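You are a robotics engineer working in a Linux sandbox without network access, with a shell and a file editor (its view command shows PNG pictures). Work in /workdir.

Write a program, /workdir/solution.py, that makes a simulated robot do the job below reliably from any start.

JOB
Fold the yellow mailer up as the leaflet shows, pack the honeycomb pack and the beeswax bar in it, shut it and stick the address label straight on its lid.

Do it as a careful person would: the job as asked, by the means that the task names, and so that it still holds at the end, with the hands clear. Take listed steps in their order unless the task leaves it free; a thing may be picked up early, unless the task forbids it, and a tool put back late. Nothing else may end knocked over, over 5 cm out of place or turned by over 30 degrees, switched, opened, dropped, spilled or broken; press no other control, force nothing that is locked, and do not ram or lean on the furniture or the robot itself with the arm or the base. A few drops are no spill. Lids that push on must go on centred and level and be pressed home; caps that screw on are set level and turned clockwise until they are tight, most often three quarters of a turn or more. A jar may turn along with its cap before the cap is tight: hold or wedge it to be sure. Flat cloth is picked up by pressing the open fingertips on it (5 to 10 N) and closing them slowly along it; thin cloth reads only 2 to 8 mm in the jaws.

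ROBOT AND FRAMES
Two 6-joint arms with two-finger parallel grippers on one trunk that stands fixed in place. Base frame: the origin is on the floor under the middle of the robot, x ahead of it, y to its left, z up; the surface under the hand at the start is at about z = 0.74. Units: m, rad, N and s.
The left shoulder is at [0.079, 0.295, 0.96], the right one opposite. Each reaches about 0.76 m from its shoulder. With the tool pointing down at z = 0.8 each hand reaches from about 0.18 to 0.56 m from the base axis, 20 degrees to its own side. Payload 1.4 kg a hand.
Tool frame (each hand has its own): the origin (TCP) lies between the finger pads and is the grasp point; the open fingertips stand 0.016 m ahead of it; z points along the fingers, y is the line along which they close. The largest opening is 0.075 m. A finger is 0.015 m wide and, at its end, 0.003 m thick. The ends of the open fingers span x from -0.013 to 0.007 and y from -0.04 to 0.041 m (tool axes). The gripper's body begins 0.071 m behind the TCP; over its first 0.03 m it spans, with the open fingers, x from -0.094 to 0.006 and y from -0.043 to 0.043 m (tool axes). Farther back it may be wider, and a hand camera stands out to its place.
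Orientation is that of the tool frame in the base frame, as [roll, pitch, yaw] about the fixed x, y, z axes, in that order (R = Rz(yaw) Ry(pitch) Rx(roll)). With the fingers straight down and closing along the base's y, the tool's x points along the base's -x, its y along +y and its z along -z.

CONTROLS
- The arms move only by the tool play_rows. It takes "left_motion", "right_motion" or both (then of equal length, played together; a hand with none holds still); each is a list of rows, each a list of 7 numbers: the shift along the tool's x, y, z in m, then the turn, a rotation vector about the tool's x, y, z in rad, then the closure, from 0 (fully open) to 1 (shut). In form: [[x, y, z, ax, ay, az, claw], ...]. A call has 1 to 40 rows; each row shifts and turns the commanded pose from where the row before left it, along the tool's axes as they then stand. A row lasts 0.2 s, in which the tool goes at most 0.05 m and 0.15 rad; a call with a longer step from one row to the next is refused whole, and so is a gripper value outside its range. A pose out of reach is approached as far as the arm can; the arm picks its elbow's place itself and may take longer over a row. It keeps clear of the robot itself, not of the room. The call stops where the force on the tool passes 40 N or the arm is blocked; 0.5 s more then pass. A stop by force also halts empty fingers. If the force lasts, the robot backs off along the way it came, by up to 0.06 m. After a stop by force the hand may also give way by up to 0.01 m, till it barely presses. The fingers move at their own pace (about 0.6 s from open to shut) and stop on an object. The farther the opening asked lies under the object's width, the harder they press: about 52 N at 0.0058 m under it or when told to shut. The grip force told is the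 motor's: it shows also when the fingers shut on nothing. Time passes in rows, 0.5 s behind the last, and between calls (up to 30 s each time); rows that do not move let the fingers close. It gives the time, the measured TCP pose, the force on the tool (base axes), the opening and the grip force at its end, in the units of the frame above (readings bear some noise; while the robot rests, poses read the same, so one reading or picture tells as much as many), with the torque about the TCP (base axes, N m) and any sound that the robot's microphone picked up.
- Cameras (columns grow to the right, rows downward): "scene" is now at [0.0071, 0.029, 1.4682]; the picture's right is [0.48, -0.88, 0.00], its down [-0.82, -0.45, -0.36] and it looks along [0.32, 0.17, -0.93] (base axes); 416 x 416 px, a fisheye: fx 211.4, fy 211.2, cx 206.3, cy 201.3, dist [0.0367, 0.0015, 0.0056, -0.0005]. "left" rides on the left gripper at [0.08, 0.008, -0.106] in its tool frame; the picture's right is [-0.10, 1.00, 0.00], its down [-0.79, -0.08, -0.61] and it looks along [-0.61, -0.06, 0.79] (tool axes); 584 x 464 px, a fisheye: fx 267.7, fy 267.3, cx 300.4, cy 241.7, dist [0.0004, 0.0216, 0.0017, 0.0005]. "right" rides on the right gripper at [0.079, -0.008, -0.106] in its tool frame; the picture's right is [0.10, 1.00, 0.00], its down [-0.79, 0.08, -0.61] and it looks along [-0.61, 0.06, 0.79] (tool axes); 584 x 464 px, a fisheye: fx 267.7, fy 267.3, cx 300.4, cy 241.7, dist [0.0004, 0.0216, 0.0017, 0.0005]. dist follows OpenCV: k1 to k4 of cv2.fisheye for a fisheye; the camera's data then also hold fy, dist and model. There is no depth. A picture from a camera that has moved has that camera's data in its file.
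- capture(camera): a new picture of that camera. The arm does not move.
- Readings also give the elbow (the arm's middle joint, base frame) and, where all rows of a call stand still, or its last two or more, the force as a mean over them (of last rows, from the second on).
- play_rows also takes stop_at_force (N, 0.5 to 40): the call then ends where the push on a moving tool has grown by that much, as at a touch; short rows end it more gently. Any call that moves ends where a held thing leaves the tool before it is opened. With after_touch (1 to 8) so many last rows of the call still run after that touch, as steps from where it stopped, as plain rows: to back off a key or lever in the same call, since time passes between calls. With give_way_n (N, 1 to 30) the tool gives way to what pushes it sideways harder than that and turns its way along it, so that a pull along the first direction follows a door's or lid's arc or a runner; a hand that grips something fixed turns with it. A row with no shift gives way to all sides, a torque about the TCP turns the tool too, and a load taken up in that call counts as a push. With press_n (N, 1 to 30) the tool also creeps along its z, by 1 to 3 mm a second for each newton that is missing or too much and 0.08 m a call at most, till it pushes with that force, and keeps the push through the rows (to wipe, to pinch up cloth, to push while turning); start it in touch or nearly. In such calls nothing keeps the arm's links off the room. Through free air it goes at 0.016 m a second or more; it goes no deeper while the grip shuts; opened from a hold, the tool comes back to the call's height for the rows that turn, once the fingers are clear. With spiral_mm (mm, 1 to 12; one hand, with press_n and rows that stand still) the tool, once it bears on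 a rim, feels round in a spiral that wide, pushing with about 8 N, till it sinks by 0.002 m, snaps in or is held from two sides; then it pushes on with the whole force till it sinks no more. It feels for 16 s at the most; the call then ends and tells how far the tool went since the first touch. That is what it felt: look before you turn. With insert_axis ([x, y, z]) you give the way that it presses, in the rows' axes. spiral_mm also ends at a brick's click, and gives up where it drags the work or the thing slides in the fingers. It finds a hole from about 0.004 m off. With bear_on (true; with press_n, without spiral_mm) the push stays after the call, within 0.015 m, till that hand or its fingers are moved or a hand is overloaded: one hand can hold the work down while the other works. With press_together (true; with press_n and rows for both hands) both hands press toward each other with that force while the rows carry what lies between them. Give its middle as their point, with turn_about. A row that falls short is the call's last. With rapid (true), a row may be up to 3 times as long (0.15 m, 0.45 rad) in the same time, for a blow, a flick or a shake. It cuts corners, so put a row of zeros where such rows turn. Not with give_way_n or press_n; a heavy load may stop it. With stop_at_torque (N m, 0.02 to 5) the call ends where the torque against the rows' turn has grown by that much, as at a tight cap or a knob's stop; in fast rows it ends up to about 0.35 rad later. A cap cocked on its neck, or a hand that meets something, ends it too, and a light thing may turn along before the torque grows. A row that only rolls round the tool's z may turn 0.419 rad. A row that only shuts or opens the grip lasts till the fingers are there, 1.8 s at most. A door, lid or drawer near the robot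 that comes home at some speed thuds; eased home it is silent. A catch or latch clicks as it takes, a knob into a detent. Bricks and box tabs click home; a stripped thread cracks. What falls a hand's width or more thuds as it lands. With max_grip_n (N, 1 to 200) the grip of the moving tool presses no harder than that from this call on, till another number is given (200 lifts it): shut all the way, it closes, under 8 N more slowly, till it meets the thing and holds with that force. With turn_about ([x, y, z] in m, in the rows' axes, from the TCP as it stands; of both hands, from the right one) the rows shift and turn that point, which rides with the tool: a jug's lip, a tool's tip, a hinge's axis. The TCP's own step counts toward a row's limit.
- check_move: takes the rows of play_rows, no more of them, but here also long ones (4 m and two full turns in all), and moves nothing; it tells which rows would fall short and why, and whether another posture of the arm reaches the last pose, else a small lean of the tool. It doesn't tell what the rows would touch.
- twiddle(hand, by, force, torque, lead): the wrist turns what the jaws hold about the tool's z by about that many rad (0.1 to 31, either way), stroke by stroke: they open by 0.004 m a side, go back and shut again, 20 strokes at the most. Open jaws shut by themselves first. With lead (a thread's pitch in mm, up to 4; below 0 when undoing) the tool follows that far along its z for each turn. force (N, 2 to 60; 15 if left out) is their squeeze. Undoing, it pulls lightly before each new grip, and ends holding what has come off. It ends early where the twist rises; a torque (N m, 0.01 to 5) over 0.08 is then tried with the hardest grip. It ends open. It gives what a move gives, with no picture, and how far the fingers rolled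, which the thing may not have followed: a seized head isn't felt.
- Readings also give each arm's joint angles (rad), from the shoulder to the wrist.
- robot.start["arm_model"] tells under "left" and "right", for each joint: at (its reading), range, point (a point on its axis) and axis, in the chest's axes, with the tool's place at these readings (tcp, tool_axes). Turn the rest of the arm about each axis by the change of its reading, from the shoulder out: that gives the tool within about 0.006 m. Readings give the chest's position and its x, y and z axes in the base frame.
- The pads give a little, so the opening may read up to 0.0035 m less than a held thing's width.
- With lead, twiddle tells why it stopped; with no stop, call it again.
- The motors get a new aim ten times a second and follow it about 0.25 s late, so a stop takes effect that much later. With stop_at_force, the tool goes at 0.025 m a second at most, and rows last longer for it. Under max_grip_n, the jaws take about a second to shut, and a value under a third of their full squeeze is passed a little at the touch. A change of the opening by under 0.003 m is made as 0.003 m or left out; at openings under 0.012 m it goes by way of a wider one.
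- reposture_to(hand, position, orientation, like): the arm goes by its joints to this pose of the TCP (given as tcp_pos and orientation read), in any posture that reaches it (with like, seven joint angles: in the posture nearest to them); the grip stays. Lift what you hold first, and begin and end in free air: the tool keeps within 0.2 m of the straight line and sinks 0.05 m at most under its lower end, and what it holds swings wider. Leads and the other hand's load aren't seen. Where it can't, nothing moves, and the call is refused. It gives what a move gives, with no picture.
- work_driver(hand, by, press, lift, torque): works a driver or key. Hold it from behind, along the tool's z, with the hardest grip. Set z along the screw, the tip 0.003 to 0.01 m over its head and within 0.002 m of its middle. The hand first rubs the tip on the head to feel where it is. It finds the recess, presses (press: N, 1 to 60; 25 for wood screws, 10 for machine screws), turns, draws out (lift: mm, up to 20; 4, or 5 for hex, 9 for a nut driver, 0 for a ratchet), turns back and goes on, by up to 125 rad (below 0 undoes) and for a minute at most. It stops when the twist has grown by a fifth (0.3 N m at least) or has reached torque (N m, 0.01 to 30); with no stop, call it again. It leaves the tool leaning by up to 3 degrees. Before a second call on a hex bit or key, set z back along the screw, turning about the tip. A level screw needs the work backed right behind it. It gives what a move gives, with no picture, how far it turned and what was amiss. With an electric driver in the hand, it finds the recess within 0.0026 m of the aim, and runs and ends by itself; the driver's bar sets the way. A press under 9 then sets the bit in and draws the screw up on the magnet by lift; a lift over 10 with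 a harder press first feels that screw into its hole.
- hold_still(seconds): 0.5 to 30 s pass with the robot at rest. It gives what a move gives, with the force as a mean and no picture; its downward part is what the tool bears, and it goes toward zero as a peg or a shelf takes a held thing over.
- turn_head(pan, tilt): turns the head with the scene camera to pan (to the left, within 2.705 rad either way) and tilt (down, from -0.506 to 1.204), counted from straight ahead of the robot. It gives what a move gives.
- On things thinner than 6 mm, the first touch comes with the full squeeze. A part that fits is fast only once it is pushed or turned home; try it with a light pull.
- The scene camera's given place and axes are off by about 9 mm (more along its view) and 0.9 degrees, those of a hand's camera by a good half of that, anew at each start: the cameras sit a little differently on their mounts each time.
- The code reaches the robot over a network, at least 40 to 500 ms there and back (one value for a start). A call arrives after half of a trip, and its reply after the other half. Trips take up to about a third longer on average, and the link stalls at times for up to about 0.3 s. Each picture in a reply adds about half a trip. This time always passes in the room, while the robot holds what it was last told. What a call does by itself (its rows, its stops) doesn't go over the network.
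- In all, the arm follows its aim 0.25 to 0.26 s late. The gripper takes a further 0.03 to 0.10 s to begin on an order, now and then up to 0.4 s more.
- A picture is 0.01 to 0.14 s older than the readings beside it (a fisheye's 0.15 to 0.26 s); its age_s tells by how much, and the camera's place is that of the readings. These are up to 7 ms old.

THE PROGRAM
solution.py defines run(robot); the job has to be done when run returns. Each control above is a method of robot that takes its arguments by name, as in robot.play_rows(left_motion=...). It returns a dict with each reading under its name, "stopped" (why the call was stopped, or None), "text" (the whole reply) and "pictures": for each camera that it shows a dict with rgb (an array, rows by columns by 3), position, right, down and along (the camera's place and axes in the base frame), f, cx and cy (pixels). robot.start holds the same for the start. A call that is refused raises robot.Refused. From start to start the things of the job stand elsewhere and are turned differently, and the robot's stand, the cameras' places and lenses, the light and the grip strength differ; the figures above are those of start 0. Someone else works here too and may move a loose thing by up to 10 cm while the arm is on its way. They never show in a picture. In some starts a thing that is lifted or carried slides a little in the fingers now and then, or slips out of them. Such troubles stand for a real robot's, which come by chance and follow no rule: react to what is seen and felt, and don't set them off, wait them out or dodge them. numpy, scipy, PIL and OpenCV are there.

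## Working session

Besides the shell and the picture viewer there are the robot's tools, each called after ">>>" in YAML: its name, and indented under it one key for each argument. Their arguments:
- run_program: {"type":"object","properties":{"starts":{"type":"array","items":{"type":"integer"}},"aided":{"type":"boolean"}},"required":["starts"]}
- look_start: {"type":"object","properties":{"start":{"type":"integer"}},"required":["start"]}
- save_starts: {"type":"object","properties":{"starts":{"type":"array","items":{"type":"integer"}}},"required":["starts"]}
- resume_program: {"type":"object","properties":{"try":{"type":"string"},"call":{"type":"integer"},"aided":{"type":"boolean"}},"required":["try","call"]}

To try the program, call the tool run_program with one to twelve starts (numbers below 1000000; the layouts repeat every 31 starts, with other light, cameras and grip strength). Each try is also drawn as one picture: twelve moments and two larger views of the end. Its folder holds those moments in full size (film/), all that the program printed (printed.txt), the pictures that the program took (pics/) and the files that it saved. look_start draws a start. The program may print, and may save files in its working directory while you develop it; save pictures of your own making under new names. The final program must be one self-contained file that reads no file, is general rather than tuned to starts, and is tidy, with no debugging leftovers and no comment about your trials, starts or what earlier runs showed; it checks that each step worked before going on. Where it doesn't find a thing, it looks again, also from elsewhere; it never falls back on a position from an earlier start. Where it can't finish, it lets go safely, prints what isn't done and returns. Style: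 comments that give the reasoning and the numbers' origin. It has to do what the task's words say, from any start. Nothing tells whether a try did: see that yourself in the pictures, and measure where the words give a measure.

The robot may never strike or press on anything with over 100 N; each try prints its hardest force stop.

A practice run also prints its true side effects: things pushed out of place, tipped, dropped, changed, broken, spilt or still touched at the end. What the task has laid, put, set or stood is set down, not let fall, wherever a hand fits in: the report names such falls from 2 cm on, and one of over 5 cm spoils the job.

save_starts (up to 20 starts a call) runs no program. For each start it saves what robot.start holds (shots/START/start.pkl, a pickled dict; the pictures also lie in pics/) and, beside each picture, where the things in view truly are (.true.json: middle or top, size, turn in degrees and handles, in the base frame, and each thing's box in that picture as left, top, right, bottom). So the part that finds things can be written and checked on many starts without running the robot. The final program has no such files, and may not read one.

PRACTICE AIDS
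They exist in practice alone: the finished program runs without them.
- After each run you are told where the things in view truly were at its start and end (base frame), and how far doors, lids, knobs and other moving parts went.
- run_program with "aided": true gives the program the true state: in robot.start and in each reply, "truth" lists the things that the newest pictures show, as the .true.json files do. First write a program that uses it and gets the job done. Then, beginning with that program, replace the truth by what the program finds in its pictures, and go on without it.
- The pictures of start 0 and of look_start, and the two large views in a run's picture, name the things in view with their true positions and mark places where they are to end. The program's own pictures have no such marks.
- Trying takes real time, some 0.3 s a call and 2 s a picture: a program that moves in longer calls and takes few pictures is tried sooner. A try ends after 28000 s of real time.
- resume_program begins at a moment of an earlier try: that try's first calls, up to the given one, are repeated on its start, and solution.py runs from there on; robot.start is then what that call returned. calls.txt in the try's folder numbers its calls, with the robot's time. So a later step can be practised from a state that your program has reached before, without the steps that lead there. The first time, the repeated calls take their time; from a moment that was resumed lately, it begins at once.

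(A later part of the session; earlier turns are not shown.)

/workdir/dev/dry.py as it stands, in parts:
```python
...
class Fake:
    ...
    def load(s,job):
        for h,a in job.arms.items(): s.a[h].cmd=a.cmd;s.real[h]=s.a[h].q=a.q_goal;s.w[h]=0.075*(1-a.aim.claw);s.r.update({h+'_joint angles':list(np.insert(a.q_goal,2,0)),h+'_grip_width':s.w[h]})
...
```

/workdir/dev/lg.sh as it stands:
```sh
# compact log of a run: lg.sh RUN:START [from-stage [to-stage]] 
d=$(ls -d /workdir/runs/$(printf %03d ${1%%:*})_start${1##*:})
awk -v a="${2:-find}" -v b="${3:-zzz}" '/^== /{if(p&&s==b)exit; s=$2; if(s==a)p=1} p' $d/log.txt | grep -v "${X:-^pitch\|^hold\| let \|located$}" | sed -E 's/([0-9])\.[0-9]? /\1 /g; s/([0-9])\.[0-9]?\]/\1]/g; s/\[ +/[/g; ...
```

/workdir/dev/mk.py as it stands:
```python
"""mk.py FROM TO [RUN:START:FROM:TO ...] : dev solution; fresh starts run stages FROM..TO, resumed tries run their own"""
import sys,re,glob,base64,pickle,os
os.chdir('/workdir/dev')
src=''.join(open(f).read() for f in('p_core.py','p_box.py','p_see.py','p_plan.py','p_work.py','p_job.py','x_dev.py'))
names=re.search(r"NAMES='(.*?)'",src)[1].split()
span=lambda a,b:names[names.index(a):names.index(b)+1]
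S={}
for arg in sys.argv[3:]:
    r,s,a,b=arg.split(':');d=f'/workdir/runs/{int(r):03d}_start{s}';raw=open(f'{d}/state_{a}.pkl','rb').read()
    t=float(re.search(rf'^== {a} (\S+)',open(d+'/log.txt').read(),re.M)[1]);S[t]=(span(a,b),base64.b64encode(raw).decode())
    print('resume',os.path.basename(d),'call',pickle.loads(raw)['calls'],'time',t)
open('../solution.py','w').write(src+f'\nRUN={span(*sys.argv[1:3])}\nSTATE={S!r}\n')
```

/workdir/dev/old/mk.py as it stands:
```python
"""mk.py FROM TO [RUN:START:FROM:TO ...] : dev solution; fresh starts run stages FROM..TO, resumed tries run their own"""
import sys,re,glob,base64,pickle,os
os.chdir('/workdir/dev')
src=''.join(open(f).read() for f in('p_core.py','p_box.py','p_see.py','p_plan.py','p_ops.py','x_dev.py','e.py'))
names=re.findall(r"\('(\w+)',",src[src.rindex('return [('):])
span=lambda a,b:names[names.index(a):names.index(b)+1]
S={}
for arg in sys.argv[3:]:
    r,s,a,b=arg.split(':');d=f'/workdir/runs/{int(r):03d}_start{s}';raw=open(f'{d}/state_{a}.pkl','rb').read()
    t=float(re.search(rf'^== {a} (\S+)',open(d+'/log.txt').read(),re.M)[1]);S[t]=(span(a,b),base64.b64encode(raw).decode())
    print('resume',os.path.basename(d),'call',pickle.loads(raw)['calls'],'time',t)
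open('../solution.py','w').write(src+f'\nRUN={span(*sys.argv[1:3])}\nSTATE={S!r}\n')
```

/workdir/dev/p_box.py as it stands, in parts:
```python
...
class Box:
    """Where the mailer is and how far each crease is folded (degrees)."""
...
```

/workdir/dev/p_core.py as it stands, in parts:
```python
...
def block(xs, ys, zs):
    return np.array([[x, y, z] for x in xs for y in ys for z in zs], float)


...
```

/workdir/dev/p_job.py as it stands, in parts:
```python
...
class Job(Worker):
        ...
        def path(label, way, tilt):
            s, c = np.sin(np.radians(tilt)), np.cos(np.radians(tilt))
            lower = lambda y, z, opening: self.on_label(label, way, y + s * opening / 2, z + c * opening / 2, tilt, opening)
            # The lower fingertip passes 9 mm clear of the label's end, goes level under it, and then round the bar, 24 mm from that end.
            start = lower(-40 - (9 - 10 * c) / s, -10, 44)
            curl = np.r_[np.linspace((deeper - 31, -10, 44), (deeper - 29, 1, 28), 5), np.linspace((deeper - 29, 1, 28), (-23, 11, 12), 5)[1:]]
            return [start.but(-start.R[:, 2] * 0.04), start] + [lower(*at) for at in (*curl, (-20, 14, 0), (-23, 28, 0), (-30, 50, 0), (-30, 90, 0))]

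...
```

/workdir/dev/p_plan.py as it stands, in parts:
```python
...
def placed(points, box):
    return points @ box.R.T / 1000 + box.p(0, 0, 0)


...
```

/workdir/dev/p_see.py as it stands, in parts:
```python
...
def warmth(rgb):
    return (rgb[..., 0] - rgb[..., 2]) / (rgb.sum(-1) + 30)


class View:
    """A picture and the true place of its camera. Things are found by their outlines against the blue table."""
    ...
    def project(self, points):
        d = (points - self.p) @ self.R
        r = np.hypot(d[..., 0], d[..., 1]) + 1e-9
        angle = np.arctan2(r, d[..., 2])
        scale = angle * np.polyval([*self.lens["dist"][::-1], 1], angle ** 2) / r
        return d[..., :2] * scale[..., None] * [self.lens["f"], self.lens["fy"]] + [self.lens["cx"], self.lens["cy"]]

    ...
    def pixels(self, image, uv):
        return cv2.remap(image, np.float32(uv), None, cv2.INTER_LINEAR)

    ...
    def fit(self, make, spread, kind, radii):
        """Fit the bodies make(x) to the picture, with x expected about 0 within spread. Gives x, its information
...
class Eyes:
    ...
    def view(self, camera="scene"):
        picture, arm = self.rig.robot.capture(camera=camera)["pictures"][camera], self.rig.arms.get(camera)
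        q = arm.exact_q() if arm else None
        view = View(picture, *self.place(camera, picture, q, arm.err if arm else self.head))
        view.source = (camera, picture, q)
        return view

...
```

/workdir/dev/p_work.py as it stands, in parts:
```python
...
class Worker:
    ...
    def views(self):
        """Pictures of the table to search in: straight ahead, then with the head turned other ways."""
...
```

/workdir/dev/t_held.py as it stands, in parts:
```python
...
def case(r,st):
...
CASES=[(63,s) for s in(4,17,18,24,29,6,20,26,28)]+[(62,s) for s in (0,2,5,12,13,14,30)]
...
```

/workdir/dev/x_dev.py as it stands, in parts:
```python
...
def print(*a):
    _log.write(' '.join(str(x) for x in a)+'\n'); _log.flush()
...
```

```bash
cd /workdir/dev; cat t_in.py lib.py; grep -h "  held" ../runs/06[2-4]*/log.txt | cut -c1-170
```

```text
from lib import *
ims=[]
for s in (17,21,44,146,213,312):
    V=pickle.load(open(f'../runs/064_start{s}/views.pkl','rb'))
    v=[v for v in V if v['tag']=='pack'][-1]; view=View(v['lens'],v['p'],v['R']); b=Box(*v['true'])
    c=np.int32(view.project(b.p(0,0,0))); im=v['lens']['rgb'][c[1]-30:c[1]+26,c[0]-38:c[0]+34]
    ims.append(cv2.resize(im,None,fx=4,fy=4,interpolation=cv2.INTER_CUBIC))
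    g=lambda p:view.pixels(np.float32(v['lens']['rgb']),view.project(np.array([[p]])))[0,0]
    print(s,'bar',g(b.p(42,4,22)),'floor',g(b.p(70,10,3)),g(b.p(10,10,3)),'pack',g(b.p(-30,4,30)))
Image.fromarray(np.vstack([np.hstack(ims[:3]),np.hstack(ims[3:])])).save('v.png')
import pickle,json,glob,sys,time,numpy as np,cv2
from PIL import Image
for _f in('p_core.py','p_box.py','p_see.py','p_plan.py'): exec(compile(open('/workdir/dev/'+_f).read(),_f,'exec'))
from util import sheet,truth,start,load
np.set_printoptions(precision=1,suppress=True,linewidth=170)
def rawview(p): return View(p,np.array(p['position']),Rotation.from_matrix(np.c_[p['right'],p['down'],p['along']]).as_matrix())
def draw(v,*things,k=2,crop=None):
    im=cv2.resize(v.lens['rgb'],None,fx=k,fy=k,interpolation=cv2.INTER_CUBIC)
    for t in things:
        mix,at,n=v.outline(t.bodies())
        for a in at: cv2.circle(im,tuple(np.int32(((a+.5)*k-.5)*16)),12,(255,0,0),-1,cv2.LINE_AA,4)
    return im if crop is None else im[crop[1]*k:crop[3]*k,crop[0]*k:crop[2]*k]
def wrap(a,m=360): return (a+m/2)%m-m/2
  held [-0.6 58.6  0.2  4. ] found0.77 [416.5  59.9 857.9] ([0.4153, 0.0617, 0.856], -89.3, 44)
  held [ 0.  69.7 -0.9  4.1] found0.91 [399.7  51.8 850.1] ([0.3994, 0.0529, 0.851], -91.9, 45)
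  held [ 0.  67.8  0.3  3.8] found0.84 [401.1  58.6 850.8] ([0.4026, 0.0578, 0.852], -91.8, 44)
  held [ 0.  63.9  0.5  4.7] found0.81 [428.8  66.1 857.2] ([0.429, 0.0685, 0.857], -90.2, 45)
  held [ 0.  62.7 -0.6  3.9] found0.75 [424.6  50.9 854.4] ([0.4245, 0.0523, 0.854], -90.8, 44)
  held [ 0.  66.2 -0.3  4. ] found0.82 [394.1  53.3 851.5] ([0.3964, 0.0493, 0.852], -91.8, 45)
  held [ 0.  66.1 -0.6  4.8] found0.86 [404.2  46.8 855.4] ([0.4043, 0.0484, 0.855], -91.1, 45)
  held [ 0.  63.4 10.1 -0.1] found0.53 [411.2  58.5 856.9] ([0.4134, 0.0584, 0.852], -49.9, 45)
  held [ 0.  59.6  6.9  1.4] found0.57 [406.7  53.9 858.2] ([0.4098, 0.0571, 0.853], -47.5, 44)
  held [ 0.  66.3 -0.5  3.8] found0.71 [415.3  57.7 852.5] ([0.4162, 0.0578, 0.852], -48.4, 44)
  held [ 0.  64.2 -0.3  4.7] found0.68 [412.8  59.2 853.1] ([0.4141, 0.0578, 0.853], -47.7, 45)
  held [ 0.  66.2 -1.2  4. ] found0.63 [413.6  60.6 850.6] ([0.4166, 0.0569, 0.852], -49.7, 45)
  held [ 0.  64.  -0.7  4.6] found0.71 [411.5  58.6 856. ] ([0.4124, 0.058, 0.855], -49.4, 45)
  held [ 0.  65.4 -0.2  4.2] found0.73 [409.7  57.  849.3] ([0.409, 0.0579, 0.85], -47.9, 45)
  held [ 0.  57.4  9.9  1.3] found0.50 [406.5  53.7 859.9] ([0.4098, 0.056, 0.853], -49.6, 45)
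  held [ 0.  68.1 -1.   4.1] found0.77 [414.4  60.5 852.9] ([0.4159, 0.0595, 0.853], -50.9, 45)
  held [ 0.  63.   0.   4.4] found0.59 [407.6  56.9 854.6] ([0.4088, 0.0563, 0.855], -50.3, 44)
  held [ 0.  61.7  9.4 -3. ] found0.47 [404.5  56.6 855.3] ([0.4024, 0.0485, 0.856], -49.3, 45)
  held [ 0.  66.3  0.   5.2] found0.63 [411.9  59.7 853. ] ([0.4117, 0.0608, 0.853], -48.5, 45)
  held [ 0.  64.6  0.   4.8] found0.72 [410.1  55.2 850.2] ([0.4106, 0.0554, 0.85], -48.2, 45)
  held [ 0.  68.   0.   4.2] found0.58 [411.5  64.9 845.8] ([0.4153, 0.0641, 0.847], -49.5, 45)
  held [ 0.  66.   0.   4.8] found0.55 [434.5  59.1 854.1] ([0.4335, 0.0586, 0.854], -50.0, 45)
  held [ 0.  62.3  0.   3.2] found0.61 [412.   61.8 856. ] ([0.4134, 0.06, 0.856], -50.2, 45)
  held [ 0.  67.8  0.   4.4] found0.74 [414.6  61.3 851.3] ([0.414, 0.062, 0.851], -47.5, 45)
```

```bash
cd /workdir/dev; W=200 ./lg.sh 64:23 lr lr; W=200 ./lg.sh 64:15 pack pack;  W=200 ./lg.sh 64:101 pack pack
```

```text
== lr 515 219 745
160 touch r:[20 -2 1] lag[0 -2 7] F[-2 3 10]
161 press r:[21 -2 -0] lag[1 -2 -0] F[1 -2 20]
 look (405,-20,-90) err(-0.4,-0.2,0.1) found0.74 moved(0,0,-0)
164 touch l:[-228 -8 -1] lag[-2 -1 2] F[-0 -2 8]
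165 pushed l:[-213 -7 -0] lag[3 -0 0] F[-8 -1 3] w30 g4 r:[17 -2 0] lag[-2 -2 -0] F[9 -1 21]
166 cracked l:[-198 -7 47] lag[-3 -0 -5] F[-5 -0 -0] w30 g2 Lo=7 Lt=21 Li=15
 look (405,-20,-91) err(-0.0,-0.3,0.6) found0.90 moved(0,0,-0)
174 pinched l:[-95 91 37] lag[-1 -1 -0] F[-2 -5 0] w2 g50 M(-3,-1,-1)
175 up l:[-95 55 47] lag[-1 -2 -3] F[0 2 3] w2 g50 M(-4,-1,-1) back=44
178 pinched r:[94 55 52] lag[-0 -1 1] F[1 -4 0] w2 g50 M(-3,-1,-1)
182 up r:[94 19 34] lag[-0 -3 -1] F[-1 -1 7] w2 g50 M(-3,-1,-1) back=89
183 bear r:[92 18 32] lag[-1 -4 -2] F[2 -4 13] w2 g50 M(-3,-1,-0)
 look (404,-17,-90) err(-0.3,-1.2,-0.1) found0.72 moved(-3,-1,-0)
186 touch l:[-230 -16 0] lag[-1 -2 2] F[-8 -8 16] M(-0,2,0)
187 under l:[-217 -16 1] lag[-5 -2 -3] F[-1 0 2] M(-0,2,0)
188 (178, 47) l:[-180 -15 45] lag[-2 -1 -1] F[-0 0 -2] r:[96 21 32] lag[-1 -4 -2] F[1 -2 9] w2 g50 M(2,2,0) Lt=6 Li=1
189 (79, 73) l:[-82 -16 71] lag[-3 -2 -1] F[-1 -1 1] r:[96 21 32] lag[-1 -4 -2] F[1 -2 10] w2 g50 M(2,2,0)
190 (73, 15) l:[-75 -16 14] lag[-2 -2 -0] F[0 -0 2] r:[96 21 32] lag[-1 -4 -2] F[1 -1 9] w2 g50 M(2,2,0)
191 shut l:[-93 -15 10] lag[1 -1 0] F[5 0 4] w2 g50 M(2,2,0)
 states [5 -129 245 339 245 68]
 look (403,-18,-91) err(-0.6,-0.9,0.2) found0.92 moved(1,0,-0)
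RETRY None {'back': 46, 'left outer': 0, 'left top': 0, 'left inner': 0}
200 touch r:[19 -1 1] lag[-0 -1 7] F[-4 4 9] back=44
201 press r:[19 -2 -0] lag[-0 -2 -0] F[-1 1 22]
 look (403,-19,-90) err(-2.5,-1.0,-0.2) found0.72 moved(1,1,0)
204 touch l:[-230 -8 -1] lag[-4 -1 3] F[0 2 11] M(2,1,0) Lt=4 Li=-1
205 pushed l:[-211 -7 0] lag[5 -0 0] F[-6 3 1] w30 g2 r:[16 -2 -0] lag[-4 -3 -0] F[3 1 21] M(2,1,0)
206 cracked l:[-196 -7 47] lag[-1 -0 -6] F[-4 0 -0] w30 g2 M(3,1,0) Lo=9 Lt=21 Li=13
 look (403,-18,-91) err(0.3,-1.3,0.5) found0.92 moved(2,1,-0)
214 pinched r:[94 55 53] lag[-0 -1 2] F[1 -4 0] w2 g50
215 up r:[94 19 34] lag[-0 -3 -1] F[-2 1 2] w2 g50 M(-2,1,-1) back=87
216 bear r:[93 17 32] lag[-1 -5 -2] F[2 -1 9] w2 g49 M(-2,1,-1)
 look (403,-16,-91) err(0.3,-1.0,0.1) found0.78 moved(-2,1,-1)
219 touch l:[-232 -15 0] lag[-3 -1 2] F[-8 -7 16]
220 under l:[-217 -16 2] lag[-5 -2 -2] F[-3 -0 1]
221 (178, 47) l:[-192 -14 38] lag[-14 -0 -8] F[-6 0 1] r:[99 19 32] lag[3 -4 -3] F[2 -0 9] w2 g50 M(6,2,-0) Lt=29 Li=16 Rbe=92
222 (79, 73) l:[-82 -14 72] lag[-4 -0 -0] F[-2 -1 2] r:[99 19 32] lag[3 -4 -3] F[3 0 8] w2 g49 M(6,2,-0) Lo=55 Lt=86 Li=12
stopped: stopped in row 11 (left hand): the force on the tool passed its limit at 52 N (the readings are from after the stop); the commanded pose is now the measured one []
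 >> stopped in row 3 (left hand): the held thing left the tool; the commanded pose is now the measured one
stopped: stopped in row 3 (left hand): the held thing left the tool; the commanded pose is now the measured one []
 states [5 51 435 339 247 71]
 look (399,-26,-89) err(-0.8,-0.6,0.4) found0.92 moved(10,-3,3) Li66/53
RETRY a hand has met something in its way {'back': 46, 'left outer': 52, 'left top': 42, 'left inner': 66}
239 pinched r:[94 55 52] lag[0 -0 1] F[0 -2 2] w2 g50 back=44 Lfe=92 Lo=48 Lt=42 Li=53 Rbe=90
240 up r:[94 20 33] lag[-0 -2 -1] F[-0 0 7] w2 g50 M(-2,1,-1) back=87
241 bear r:[92 18 31] lag[-1 -4 -3] F[4 -3 11] w2 g50 M(-2,1,-1)
 look (400,-23,-89) err(-0.5,-1.0,-0.1) found0.74 moved(-2,1,-1) Li66/53
243 (79, 73) l:[-85 -9 71] lag[-6 4 -1] F[-12 -3 11] r:[103 21 32] lag[6 -3 -3] F[4 0 7] w2 g50 M(11,4,-1) Lo=45 Lt=49 Li=57 Rbe=93
244 (73, 15) l:[-84 -7 20] lag[-18 5 5] F[-4 -2 15] w28 g5 r:[117 23 33] lag[21 -0 -1] F[8 3 8] w3 g50 M(32,6,-0) tilt1 back=89 Lbe=93 Lo=36 Lt=84 Li=100 Rbe=98
stopped: stopped in row 6 (left hand): the force on the tool passed its limit at 42 N (the readings are from after the stop); the commanded pose is now the measured one []
 states [5 -37 337 250 162 -10]
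 look (397,-34,-88) err(-0.6,-0.3,0.3) found0.88 moved(11,-2,2) front90/79 Lt42/66 Li66/114
RETRY a hand has met something in its way {'back': 46, 'left outer': 52, 'left top': 42, 'left inner': 66}
257 pinched r:[94 56 51] lag[-0 -0 0] F[1 -4 0] w2 g50 M(-2,0,-0) front=79 back=44 Lfe=96 Lbe=89 Lo=47 Lt=66 Li=114 Rbe=89
258 up r:[94 20 34] lag[-0 -2 -1] F[0 1 5] w2 g50 M(-3,2,-2) tilt1 back=88 Lbe=96
259 bear r:[92 18 32] lag[-1 -4 -3] F[2 -1 9] w2 g50 M(-3,2,-1)
 look (398,-31,-89) err(-0.4,-0.6,-0.3) found0.67 moved(-3,2,-1) front90/79 Lt42/66 Li66/114
261 (79, 73) l:[-88 -10 66] lag[-9 3 -6] F[-9 -4 7] w50 g2 r:[104 22 32] lag[7 -3 -3] F[6 1 7] w2 g50 M(13,3,-1) Lfe=93 Lbe=99 Lo=32 Lt=93 Li=88 Rbe=92
262 (73, 15) l:[-62 -10 17] lag[2 2 2] F[1 0 2] r:[105 22 31] lag[8 -2 -3] F[3 -0 8] w2 g50 M(16,-1,2) Lbe=94 Lo=16 Lt=76 Li=96 Rbe=95
263 shut l:[-81 -9 11] lag[4 2 1] F[4 2 1] w2 g50 M(12,-0,2) Lfe=91 Lbe=91 Lo=14 Lt=73 Li=98
 states [5 -1 381 330 247 73]
 look (395,-36,-88) err(-1.9,0.5,-0.5) found0.87 moved(6,-3,1) front90/79 Lo52/18 Lt42/54
RETRY None {'back': 46, 'left outer': 52, 'left top': 42, 'left inner': 66}
FAILED Unfinished('the card springs back')

== pack 979 407 1325
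319 pinched l:[-96 -20 35] lag[-2 -0 1] F[-1 -2 0] w8 g58
320 carried l:[-94 -19 35] lag[-0 0 1] F[2 2 -0] w8 g58 M(2,1,0)
 look (390,68,-90) err(3.3,2.7,0.4) found0.91 moved(2,-0,-0) Rt90/82
 look (390,68,-90) err(3.3,2.7,0.4) found0.93 moved(-3,-3,-0) Rt90/82
tight left 0.78
grip (40, -1) (40, -1)
 spot left bar (464,385,0) score0.86 found0.92 err(-2.4,3.3,0.5)
326 taken l:[-322 71 8] lag[-1 -0 1] F[0 -0 0] w29 g23 M(-3,-3,-0)
327 carrying l:[-322 71 21] lag[-1 -1 -0] F[-0 0 -1] w29 g22 M(-3,-3,-0)
328 carrying l:[39 2 83] lag[-2 -2 1] F[-3 -1 -0] w29 g23 M(-3,-2,0)
330 down l:[40 1 11] lag[-1 -2 1] F[-2 -1 1] w29 g23 M(-3,-2,0)
 look (390,68,-90) err(3.3,2.8,0.4) found0.93 moved(-3,-3,-0) Rt90/82
tight left 0.72
grip (40, -1) (40, -1)
 spot left pack (383,289,-1) score0.91 found0.62 err(0.3,3.3,0.7)
336 taken l:[-226 -9 8] lag[-1 -0 1] F[0 0 0] w56 g21 M(-3,-3,-0)
337 carrying l:[-226 -12 21] lag[-1 -2 -0] F[-0 0 -4] w56 g22 M(-3,-3,-0)
338 carrying l:[-34 -2 79] lag[-4 -6 -2] F[-2 -2 -1] w56 g22 M(-3,-3,0)
340 down l:[-32 3 11] lag[-2 -0 1] F[-0 -1 2] w56 g22 M(-3,-2,0)
 look (390,68,-90) err(3.3,2.8,0.4) found0.93 moved(-3,-3,-0) Rt90/82
343 done M(-3,-3,-0)
== pack 873 394 1266
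304 pinched l:[-93 -20 35] lag[0 -0 1] F[-0 -0 1] w8 g56
305 carried l:[-95 -19 34] lag[-1 0 0] F[-1 -2 0] w8 g57 M(-2,2,0)
 look (392,72,-90) err(1.7,0.2,-0.1) found0.91 moved(-2,2,-0)
 look (392,72,-90) err(1.6,0.2,-0.0) found0.91 moved(-2,-0,0)
tight left 0.3
310 touch l:[-405 -101 18] lag[-1 0 2] F[-0 0 7] w0 g43
311 press l:[-405 -101 18] lag[-1 0 -0] F[-0 0 3] w0 g43
312 more l:[-404 -101 18] lag[-1 0 -0] F[-0 -0 6] w0 g43
 MOVED bar [0.2931, 0.4739, 0.75] -178 -> [0.2957, 0.5809, 0.75] -178 0
313 nudged l:[-512 -102 42] lag[1 -0 -2] F[-0 0 -3] w0 g43 M(-2,-0,1)
AGAIN the left hand does not reach there
 look (392,72,-90) err(1.9,0.1,-0.0) found0.91 moved(-2,-0,0)
 spot scene bar (295,580,3) score0.60 found1.00 err(-1.1,-0.6,1.0)
tight left 0.3
316 touch l:[-509 -100 20] lag[-0 -0 4] F[0 0 7] w0 g43 M(-2,-0,1)
317 press l:[-509 -99 20] lag[-0 0 -0] F[-0 0 4] w0 g42 M(-2,-0,1)
 MOVED bar [0.2957, 0.5809, 0.75] -179 -> [0.3164, 0.5407, 0.75] -179 0
318 nudged l:[-467 -75 43] lag[-1 -0 -1] F[-1 0 -2] w0 g43 M(-2,-0,1)
AGAIN the left hand does not reach there
 look (392,72,-90) err(1.7,-0.1,0.0) found0.91 moved(-2,-0,0)
 spot scene bar (316,540,4) score0.60 found0.94 err(-0.1,-0.6,2.9)
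tight left 0.3
322 touch l:[-470 -79 18] lag[-1 -1 6] F[0 0 14] w0 g43 M(-2,0,1)
323 press l:[-470 -78 19] lag[-1 -1 -0] F[2 -1 5] w0 g43 M(-2,0,1)
 MOVED bar [0.3164, 0.5407, 0.75] -179 -> [0.2947, 0.5849, 0.75] -179 0
324 nudged l:[-512 -102 43] lag[0 0 -1] F[-0 0 -1] w0 g43 M(-2,0,1)
AGAIN the left hand does not reach there
 look (392,72,-90) err(1.6,0.1,-0.0) found0.91 moved(-2,0,-0)
 spot scene bar (293,583,0) score0.61 found1.00 err(-1.4,-1.6,-0.7)
tight left 0.3
327 touch l:[-513 -102 20] lag[-1 -0 4] F[1 0 7] w0 g43 M(-2,-0,1)
328 press l:[-513 -102 20] lag[-0 -0 -0] F[2 -1 2] w0 g43 M(-2,-0,1)
329 more l:[-512 -101 20] lag[-0 -0 -0] F[-1 1 7] w0 g43 M(-2,-0,1)
 MOVED bar [0.2947, 0.5849, 0.75] -179 -> [0.3285, 0.5507, 0.75] -179 0
330 nudged l:[-477 -66 45] lag[-0 -0 0] F[-0 -0 -2] w0 g43 M(-2,-0,1)
AGAIN the left hand does not reach there
 look (392,72,-90) err(1.5,-0.0,0.0) found0.92 moved(-2,-0,0)
 spot scene bar (328,550,173) score0.58 found0.93 err(-0.5,-0.9,-7.7)
tight left 0.3
334 touch l:[-479 -67 19] lag[-0 -1 7] F[3 -0 13] w0 g43 M(-2,-0,1)
335 press l:[-478 -67 20] lag[-0 -1 -0] F[-0 2 4] w0 g44 M(-2,-0,1)
336 more l:[-478 -67 20] lag[-0 -1 -0] F[1 -1 4] w0 g43 M(-2,-0,1)
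 MOVED bar [0.3285, 0.5517, 0.75] -179 -> [0.2947, 0.5869, 0.75] -178 0
337 nudged l:[-515 -101 44] lag[-1 -0 -1] F[-1 -0 -2] w0 g43 M(-2,-0,1)
AGAIN the left hand does not reach there
 look (392,72,-90) err(1.5,0.1,0.0) found0.92 moved(-2,0,-0)
 spot scene bar (294,586,182) score0.60 found1.00 err(-1.0,-0.9,0.7)
tight left 0.3
340 touch l:[-516 -102 19] lag[-1 -1 3] F[3 -1 9] w0 g43
341 press l:[-516 -102 20] lag[-1 -1 -0] F[2 -0 5] w0 g43
 MOVED bar [0.2947, 0.5869, 0.75] -178 -> [0.3175, 0.5457, 0.75] -179 0
342 nudged l:[-473 -77 43] lag[-2 -2 -1] F[1 -0 -0] w0 g44
AGAIN the left hand does not reach there
 look (392,72,-90) err(1.6,0.2,0.0) found0.92 moved(-1,-0,-0)
 spot scene bar (317,545,184) score0.59 found1.00 err(-0.6,-0.9,3.5)
tight left 0.3
345 touch l:[-474 -77 19] lag[-1 -0 3] F[-0 0 7] w0 g43 M(-2,-0,1)
346 press l:[-475 -78 19] lag[-1 -1 -0] F[-1 2 6] w0 g44 M(-2,-0,1)
 MOVED bar [0.3175, 0.5457, 0.75] -179 -> [0.2947, 0.5859, 0.75] -179 0
347 nudged l:[-517 -103 42] lag[-0 -1 -2] F[0 0 -0] w0 g43 M(-2,-0,1)
AGAIN the left hand does not reach there
 look (392,72,-90) err(1.5,-0.2,0.0) found0.92 moved(-2,-0,-0)
 spot scene bar (294,585,358) score0.59 found1.00 err(-1.1,-0.8,-2.7)
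FAILED Unfinished('the bar could not be moved')
```

```bash
cd /workdir/dev; for s in 15 101; do grep -B6 -A8 "slipped out" ../runs/064_start$s/log.txt | cut -c1-170; echo; done; ls ../runs/064_start15; cat t_held.py; grep -l "slipped out\|left the tool" ../runs/06*/log.txt
```

```text
  spot left bar (489,270,68) score0.85 found0.69 err(1.7,1.8,-0.7)
35 taken l:[-137.8 -186.2    8.2] lag[ 0.4 -0.2  1.2] F[ 0.5 -0.4  1.1] w29.8 g22
36 carrying l:[-137.4 -186.6   19.7] lag[ 0.8 -0.5 -2.3] F[-1.  -0.3 -1.9] w29.8 g22
  >> stopped in row 12 (left hand): the held thing left the tool; the commanded pose is now the measured one
stopped: stopped in row 12 (left hand): the held thing left the tool; the commanded pose is now the measured one []
41 carrying l:[-165.3 -304.6   21.6] lag[ 0.5 -0.6 -0.4] F[-2.2  0.5  0.6] w0.0 g35
AGAIN the bar has slipped out of the fingers
  look (449,41,-153) err(-0.2,-0.1,0.3) found0.94 moved(0,0,-0)
  spot scene bar (472,346,128) score0.59 found1.00 err(3.3,0.6,-1.3)
grip (0, 1) (0, -1)
  MOVED bar [0.4686, 0.3451, 0.75] -50.4 -> [0.4791, 0.418, 0.75] -49.4 0
  spot left bar (480,418,310) score0.82 found0.53 err(0.9,0.4,-1.0)
AGAIN the bar is not where it was
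  look (449,41,-153) err(-0.1,-0.1,0.3) found0.94 moved(0,0,-0)
  spot scene bar (483,418,306) score0.60 found1.00 err(3.8,-0.3,-4.1)

  spot left bar (410,383,119) score0.88 found0.83 err(0.7,0.2,0.5)
35 taken l:[ 235.3 -128.2    7.1] lag[-0.8  0.1  0.1] F[0.3 0.7 1.2] w29.8 g22
36 carrying l:[ 235.8 -128.    19.4] lag[-0.3  0.4 -2.6] F[-0.8 -2.4 -2.4] w29.8 g22
  >> stopped in row 5 (left hand): the held thing left the tool; the commanded pose is now the measured one
stopped: stopped in row 5 (left hand): the held thing left the tool; the commanded pose is now the measured one []
41 carrying l:[370.2 -63.8  23.8] lag[-0.5 -0.   1.8] F[ 0.6 -2.6 -1.2] w0.0 g31
AGAIN the bar has slipped out of the fingers
  look (401,115,116) err(0.2,0.1,0.1) found0.70 moved(-0,-0,-0)
  spot scene bar (379,422,133) score0.56 found0.88 err(-1.4,1.1,-2.9)
grip (0, 1) (0, -1)
  MOVED bar [0.3799, 0.4213, 0.75] -44.6 -> [0.3293, 0.4648, 0.75] -43.6 0
  spot left bar (330,465,136) score0.85 found0.79 err(0.6,0.2,-0.2)
AGAIN the bar is not where it was
  look (401,115,116) err(0.2,0.1,0.1) found0.70 moved(-0,-0,-0)
  spot scene bar (328,464,137) score0.58 found0.83 err(-1.1,-0.6,0.4)

calls.txt
film
film.png
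log.txt
pics
plan.pkl
printed.txt
rec.pkl
solution.py
state_bring.pkl
state_close.pkl
state_find.pkl
state_front.pkl
state_label.pkl
state_lbe.pkl
state_lfe.pkl
state_lr.pkl
state_lw.pkl
state_pack.pkl
state_rbe.pkl
state_rfe.pkl
state_rr.pkl
state_rw.pkl
state_tuck.pkl
state_turn.pkl
views.pkl
from stubs import *
from util import load
import glob,cv2,re
from PIL import Image
S=loadsol();np.set_printoptions(precision=1,suppress=True)
def case(r,st):
    d=f'/workdir/runs/{int(r):03d}_start{st}';f=fake(S,st)
    raw=pickle.load(open(f'{d}/state_label.pkl','rb'));L=S.Loader(io.BytesIO(zlib.decompress(raw['data'])));L.robot=S.Spy(f);D=L.load();job=D['job']
    rec=pickle.load(open(d+'/rec.pkl','rb'))['rec'];log=open(d+'/log.txt').read().split('== label')[1]
    k=int(re.search(r'(\d+) laid',log)[1])-1
    pic=load(sorted(glob.glob(d+'/pics/*_left.png'))[-1])
    v=S.View(pic,*job.eyes.place('left',pic,rec[k]['q']['left'],job.arms['left'].err))
    p,R=job.arms['right'].true_chain(rec[k]['q']['right'])[:2];tip=p+R@S.TIP
    def sheet(x):
        normal = R[:, 1] * np.sign(R[2, 1])
        corners = S.block((-25, 25), (x[1] - 80, x[1]), (0, 0.2)) @ (S.rz(x[2]) @ S.rx(-x[3])).T + [x[0], 0, 0]
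        return [tip + corners @ [S.cross(R[:, 2], normal), R[:, 2], normal] / 1000]
    return v,sheet,job
CASES=[(63,s) for s in(4,17,18,24,29,6,20,26,28)]+[(62,s) for s in (0,2,5,12,13,14,30)]
if __name__=='__main__':
    ims=[]
    for c in CASES[:6]:
        v,sheet,job=case(*c);held=np.array([0,66,0,4.])
        x,H,fo=v.fit(lambda x:sheet(held+x),[4,5,8,8],'white',(25,15,8,4,2))
        mid=v.project(sheet(held)[0].mean(0)).astype(int)
        print(c,held+x,round(fo,2),np.sqrt(np.diag(np.linalg.inv(H))),'light',np.percentile(v.light[mid[1]-8:mid[1]+8,mid[0]-8:mid[0]+8],[50,90]))
        im=v.lens['rgb'].copy();im[v.signs['white']>0.5]=(255,255,255);im[v.signs['white']==0]=(0,200,0)
        im=cv2.resize(im,None,fx=4,fy=4,interpolation=cv2.INTER_NEAREST)
        for h,col in((held,(255,0,0)),(held+x,(0,0,255))):
            for a in v.outline(sheet(h))[1]: cv2.circle(im,tuple(np.int32(((a+.5)*4-.5)*16)),24,col,-1,cv2.LINE_AA,4)
        ims.append(im[mid[1]*4-200:mid[1]*4+200,mid[0]*4-200:mid[0]*4+200])
    Image.fromarray(np.vstack([np.hstack(ims[:3]),np.hstack(ims[3:])])).save('/workdir/v.png')
../runs/060_start2/log.txt
../runs/061_start16/log.txt
../runs/062_start11/log.txt
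../runs/062_start13/log.txt
../runs/062_start4/log.txt
../runs/064_start101/log.txt
../runs/064_start15/log.txt
../runs/064_start23/log.txt
```

```bash
cd /workdir/dev; cat > t_held2.py <<'E'
from t_held import *
C=CASES[:9]+[(64,s) for s in (15,17,21,44,146,213,312,419)]+CASES[9:12]
for c in C:
    v,sheet,job=case(*c);held=np.array([0,66,0,4.]);o=[]
    for sp,rad in (([4,5,8,8],(25,15,8,4,2)),([4,5,2,3],(25,15,8,4,2)),([4,5,2,3],(15,8,4,2))):
        x,H,fo=v.fit(lambda x:sheet(held+x),sp,'white',rad);o.append(f'{held+x} {fo:.2f}')
    print(c,*o,sep=' | ')
E
python3 mk.py find label; python3 t_held2.py
```

```text
(63, 4) | [-2.4 64.6  0.5  5. ] 0.52 | [-2.3 65.1  0.2  5. ] 0.58 | [-2.3 65.1  0.2  5. ] 0.58
(63, 17) | [-4.8 67.2 -3.   5. ] 0.66 | [-4.5 67.3 -1.   4.3] 0.70 | [-4.5 67.3 -1.   4.3] 0.70
(63, 18) | [ 0.8 66.1  0.6  4.6] 0.66 | [ 0.7 66.   0.4  4.6] 0.66 | [ 0.7 66.   0.4  4.6] 0.66
(63, 24) | [ 0.3 64.3 -0.9  5.3] 0.63 | [ 0.3 64.4 -0.5  5. ] 0.63 | [ 0.3 64.4 -0.5  5.1] 0.62
(63, 29) | [-2.1 65.7  0.3  4.2] 0.73 | [-2.  65.7 -0.   4.4] 0.74 | [-2.  65.7 -0.   4.4] 0.74
(63, 6) | [-0.2 68.4 -1.7  3.6] 0.72 | [ 0.3 68.4 -1.   3.6] 0.70 | [ 0.1 68.5 -1.   3.5] 0.69
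(63, 20) | [ 1.  65.9 -1.2  4.4] 0.62 | [ 0.9 66.  -0.8  4.1] 0.61 | [ 0.9 66.  -0.8  4.1] 0.61
(63, 26) | [ 5.1 66.5 -1.7  4.3] 0.59 | [ 5.2 66.6 -1.   4. ] 0.59 | [ 5.2 66.6 -1.   4. ] 0.59
(63, 28) | [-2.8 64.3 -1.2  4.7] 0.73 | [-2.9 64.3 -0.8  4.5] 0.73 | [-2.9 64.3 -0.8  4.5] 0.73
(64, 15) | [-2.9 61.3 11.8 -2.5] 0.47 | [-2.2 56.7 -0.2  4.9] 0.59 | [-2.2 56.7 -0.2  4.8] 0.59
(64, 17) | [-2.2 66.5 -0.6  5.1] 0.63 | [-2.4 66.7 -0.4  4.9] 0.64 | [-2.4 66.7 -0.4  4.9] 0.64
(64, 21) | [-2.5 64.7 -1.1  4.9] 0.72 | [-2.5 64.9 -0.5  4.6] 0.72 | [-2.5 64.9 -0.5  4.6] 0.72
(64, 44) | [-3.3 67.8 -0.7  4.6] 0.74 | [-3.3 67.8 -0.3  4.4] 0.74 | [-3.3 67.8 -0.3  4.4] 0.74
(64, 146) | [-0.9 62.9 -2.2  4.6] 0.58 | [-0.8 63.  -1.4  4.2] 0.59 | [-0.8 63.  -1.4  4.2] 0.59
(64, 213) | [ 4.6 68.  -1.3  4.1] 0.58 | [ 4.6 68.1 -0.8  3.9] 0.56 | [ 4.6 68.1 -0.8  3.9] 0.56
(64, 312) | [-2.8 66.1 -1.1  5.1] 0.55 | [-2.8 66.2 -0.6  4.8] 0.53 | [-2.9 66.2 -0.6  4.8] 0.53
(64, 419) | [ 2.6 62.4 -0.5  3.9] 0.65 | [ 2.6 62.4 -0.3  3.9] 0.65 | [ 2.6 62.4 -0.3  3.9] 0.65
(62, 0) | [-7.7 58.9 -0.6  4.4] 0.77 | [-7.8 59.  -0.4  4.3] 0.77 | [-7.8 59.  -0.4  4.3] 0.77
(62, 2) | [-1.6 62.5 -1.2  4.2] 0.85 | [-1.6 62.6 -0.7  4. ] 0.85 | [-1.6 62.6 -0.7  4. ] 0.85
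(62, 5) | [-2.3 66.2 -0.9  5.2] 0.89 | [-2.2 66.2 -0.3  5. ] 0.87 | [-2.2 66.2 -0.4  5. ] 0.87
```

```bash
cd /workdir/dev; cat > t_in2.py <<'E'
from lib import *
import os
for d in sorted(glob.glob('../runs/06[234]_start*')):
    if not os.path.exists(d+'/state_rw.pkl'): continue
    V=pickle.load(open(d+'/views.pkl','rb'))
    v=[v for v in V if v['tag']=='pack'][-1]; view=View(v['lens'],v['p'],v['R']); b=Box(*v['true'])
    rgb=cv2.GaussianBlur(v['lens']['rgb'].astype(np.float32),(0,0),0.7);warm=warmth(rgb);rgb*=[105,130,160]/np.median(rgb[warm<np.percentile(warm,2)+0.03],axis=0)
    def g(im,xs,ys,z): 
        P=placed(block(xs,ys,[z]),b);return view.pixels(im,view.project(P[None]))[0]
    L=rgb.mean(-1);o=[]
    for n,a in dict(bar=([36,42,48],[-15,0,15,30],22.6),floor=([72,78,12],[0,15,30,45],3),pack=([-45,-30,-15],[-15,0,15,30],29.6),lid=([-60,0,60],[59],110)).items():
        w,l=g(view.warm,*a),g(L,*a);o.append(f'{n} w{w.min():.2f}..{w.max():.2f} l{l.min():.0f}..{l.max():.0f}')
    print(d[8:],*o)
E
python3 t_in2.py
```

```text
062_start0 bar w0.21..0.26 l157..172 floor w0.13..0.19 l87..116 pack w0.05..0.19 l167..218 lid w0.21..0.21 l130..133
062_start11 bar w0.22..0.28 l151..169 floor w0.13..0.19 l87..109 pack w0.05..0.21 l161..216 lid w0.22..0.23 l134..137
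062_start12 bar w0.22..0.28 l150..165 floor w0.12..0.20 l79..111 pack w0.03..0.20 l174..221 lid w0.23..0.23 l136..137
062_start13 bar w0.22..0.27 l153..173 floor w0.13..0.17 l97..111 pack w0.04..0.19 l167..229 lid w0.20..0.21 l135..136
062_start14 bar w0.22..0.28 l153..173 floor w0.12..0.15 l84..98 pack w0.05..0.21 l167..227 lid w0.22..0.23 l137..140
062_start2 bar w0.21..0.26 l147..165 floor w0.11..0.17 l86..111 pack w0.05..0.19 l169..234 lid w0.21..0.21 l131..132
062_start30 bar w0.20..0.25 l142..164 floor w0.15..0.18 l100..118 pack w0.05..0.19 l164..215 lid w0.20..0.21 l132..133
062_start4 bar w0.23..0.27 l146..164 floor w0.15..0.19 l93..122 pack w0.04..0.18 l174..212 lid w0.21..0.21 l141..142
062_start5 bar w0.22..0.27 l151..173 floor w0.11..0.17 l85..104 pack w0.04..0.20 l163..209 lid w0.21..0.22 l135..136
062_start9 bar w0.21..0.28 l141..165 floor w0.12..0.16 l88..106 pack w0.05..0.18 l160..219 lid w0.21..0.21 l130..132
063_start17 bar w0.21..0.27 l146..162 floor w0.10..0.17 l86..112 pack w0.05..0.18 l170..232 lid w0.21..0.21 l132..136
063_start18 bar w0.23..0.28 l146..166 floor w0.17..0.21 l84..104 pack w0.04..0.19 l177..213 lid w0.23..0.24 l132..133
063_start20 bar w0.24..0.28 l153..174 floor w0.15..0.18 l90..103 pack w0.05..0.19 l177..231 lid w0.22..0.22 l129..131
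063_start24 bar w0.25..0.28 l147..163 floor w0.16..0.18 l92..102 pack w0.05..0.18 l177..217 lid w0.23..0.24 l132..133
063_start26 bar w0.22..0.28 l151..167 floor w0.11..0.21 l86..119 pack w0.05..0.19 l175..231 lid w0.21..0.22 l131..135
063_start28 bar w0.22..0.28 l160..181 floor w0.12..0.19 l89..115 pack w0.03..0.17 l184..231 lid w0.22..0.23 l144..147
063_start29 bar w0.21..0.27 l148..162 floor w0.11..0.17 l81..105 pack w0.05..0.19 l166..216 lid w0.21..0.21 l128..131
063_start4 bar w0.23..0.26 l143..160 floor w0.13..0.16 l90..103 pack w0.05..0.18 l152..219 lid w0.21..0.21 l130..134
063_start6 bar w0.22..0.27 l143..164 floor w0.12..0.17 l87..108 pack w0.04..0.18 l159..218 lid w0.20..0.21 l123..127
064_start146 bar w0.23..0.27 l150..164 floor w0.16..0.18 l98..111 pack w0.04..0.19 l163..222 lid w0.21..0.21 l133..135
064_start15 bar w0.23..0.27 l150..162 floor w0.14..0.20 l86..111 pack w0.05..0.16 l179..224 lid w0.22..0.23 l132..135
064_start17 bar w0.20..0.26 l153..161 floor w0.12..0.17 l92..109 pack w0.05..0.16 l171..226 lid w0.20..0.21 l131..135
064_start21 bar w0.22..0.26 l149..162 floor w0.09..0.18 l81..103 pack w0.04..0.15 l172..217 lid w0.21..0.22 l129..133
064_start213 bar w0.20..0.28 l132..174 floor w0.13..0.20 l90..112 pack w0.05..0.21 l173..229 lid w0.21..0.22 l132..135
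064_start312 bar w0.22..0.27 l143..159 floor w0.13..0.15 l89..98 pack w0.04..0.20 l168..233 lid w0.21..0.21 l132..134
064_start419 bar w0.21..0.26 l144..169 floor w0.12..0.14 l97..111 pack w0.06..0.22 l164..227 lid w0.19..0.20 l134..137
064_start42 bar w0.20..0.26 l134..163 floor w0.08..0.16 l83..121 pack w0.04..0.17 l183..223 lid w0.20..0.20 l130..134
064_start44 bar w0.20..0.26 l151..166 floor w0.14..0.16 l105..113 pack w0.04..0.17 l166..211 lid w0.20..0.20 l137..138
```

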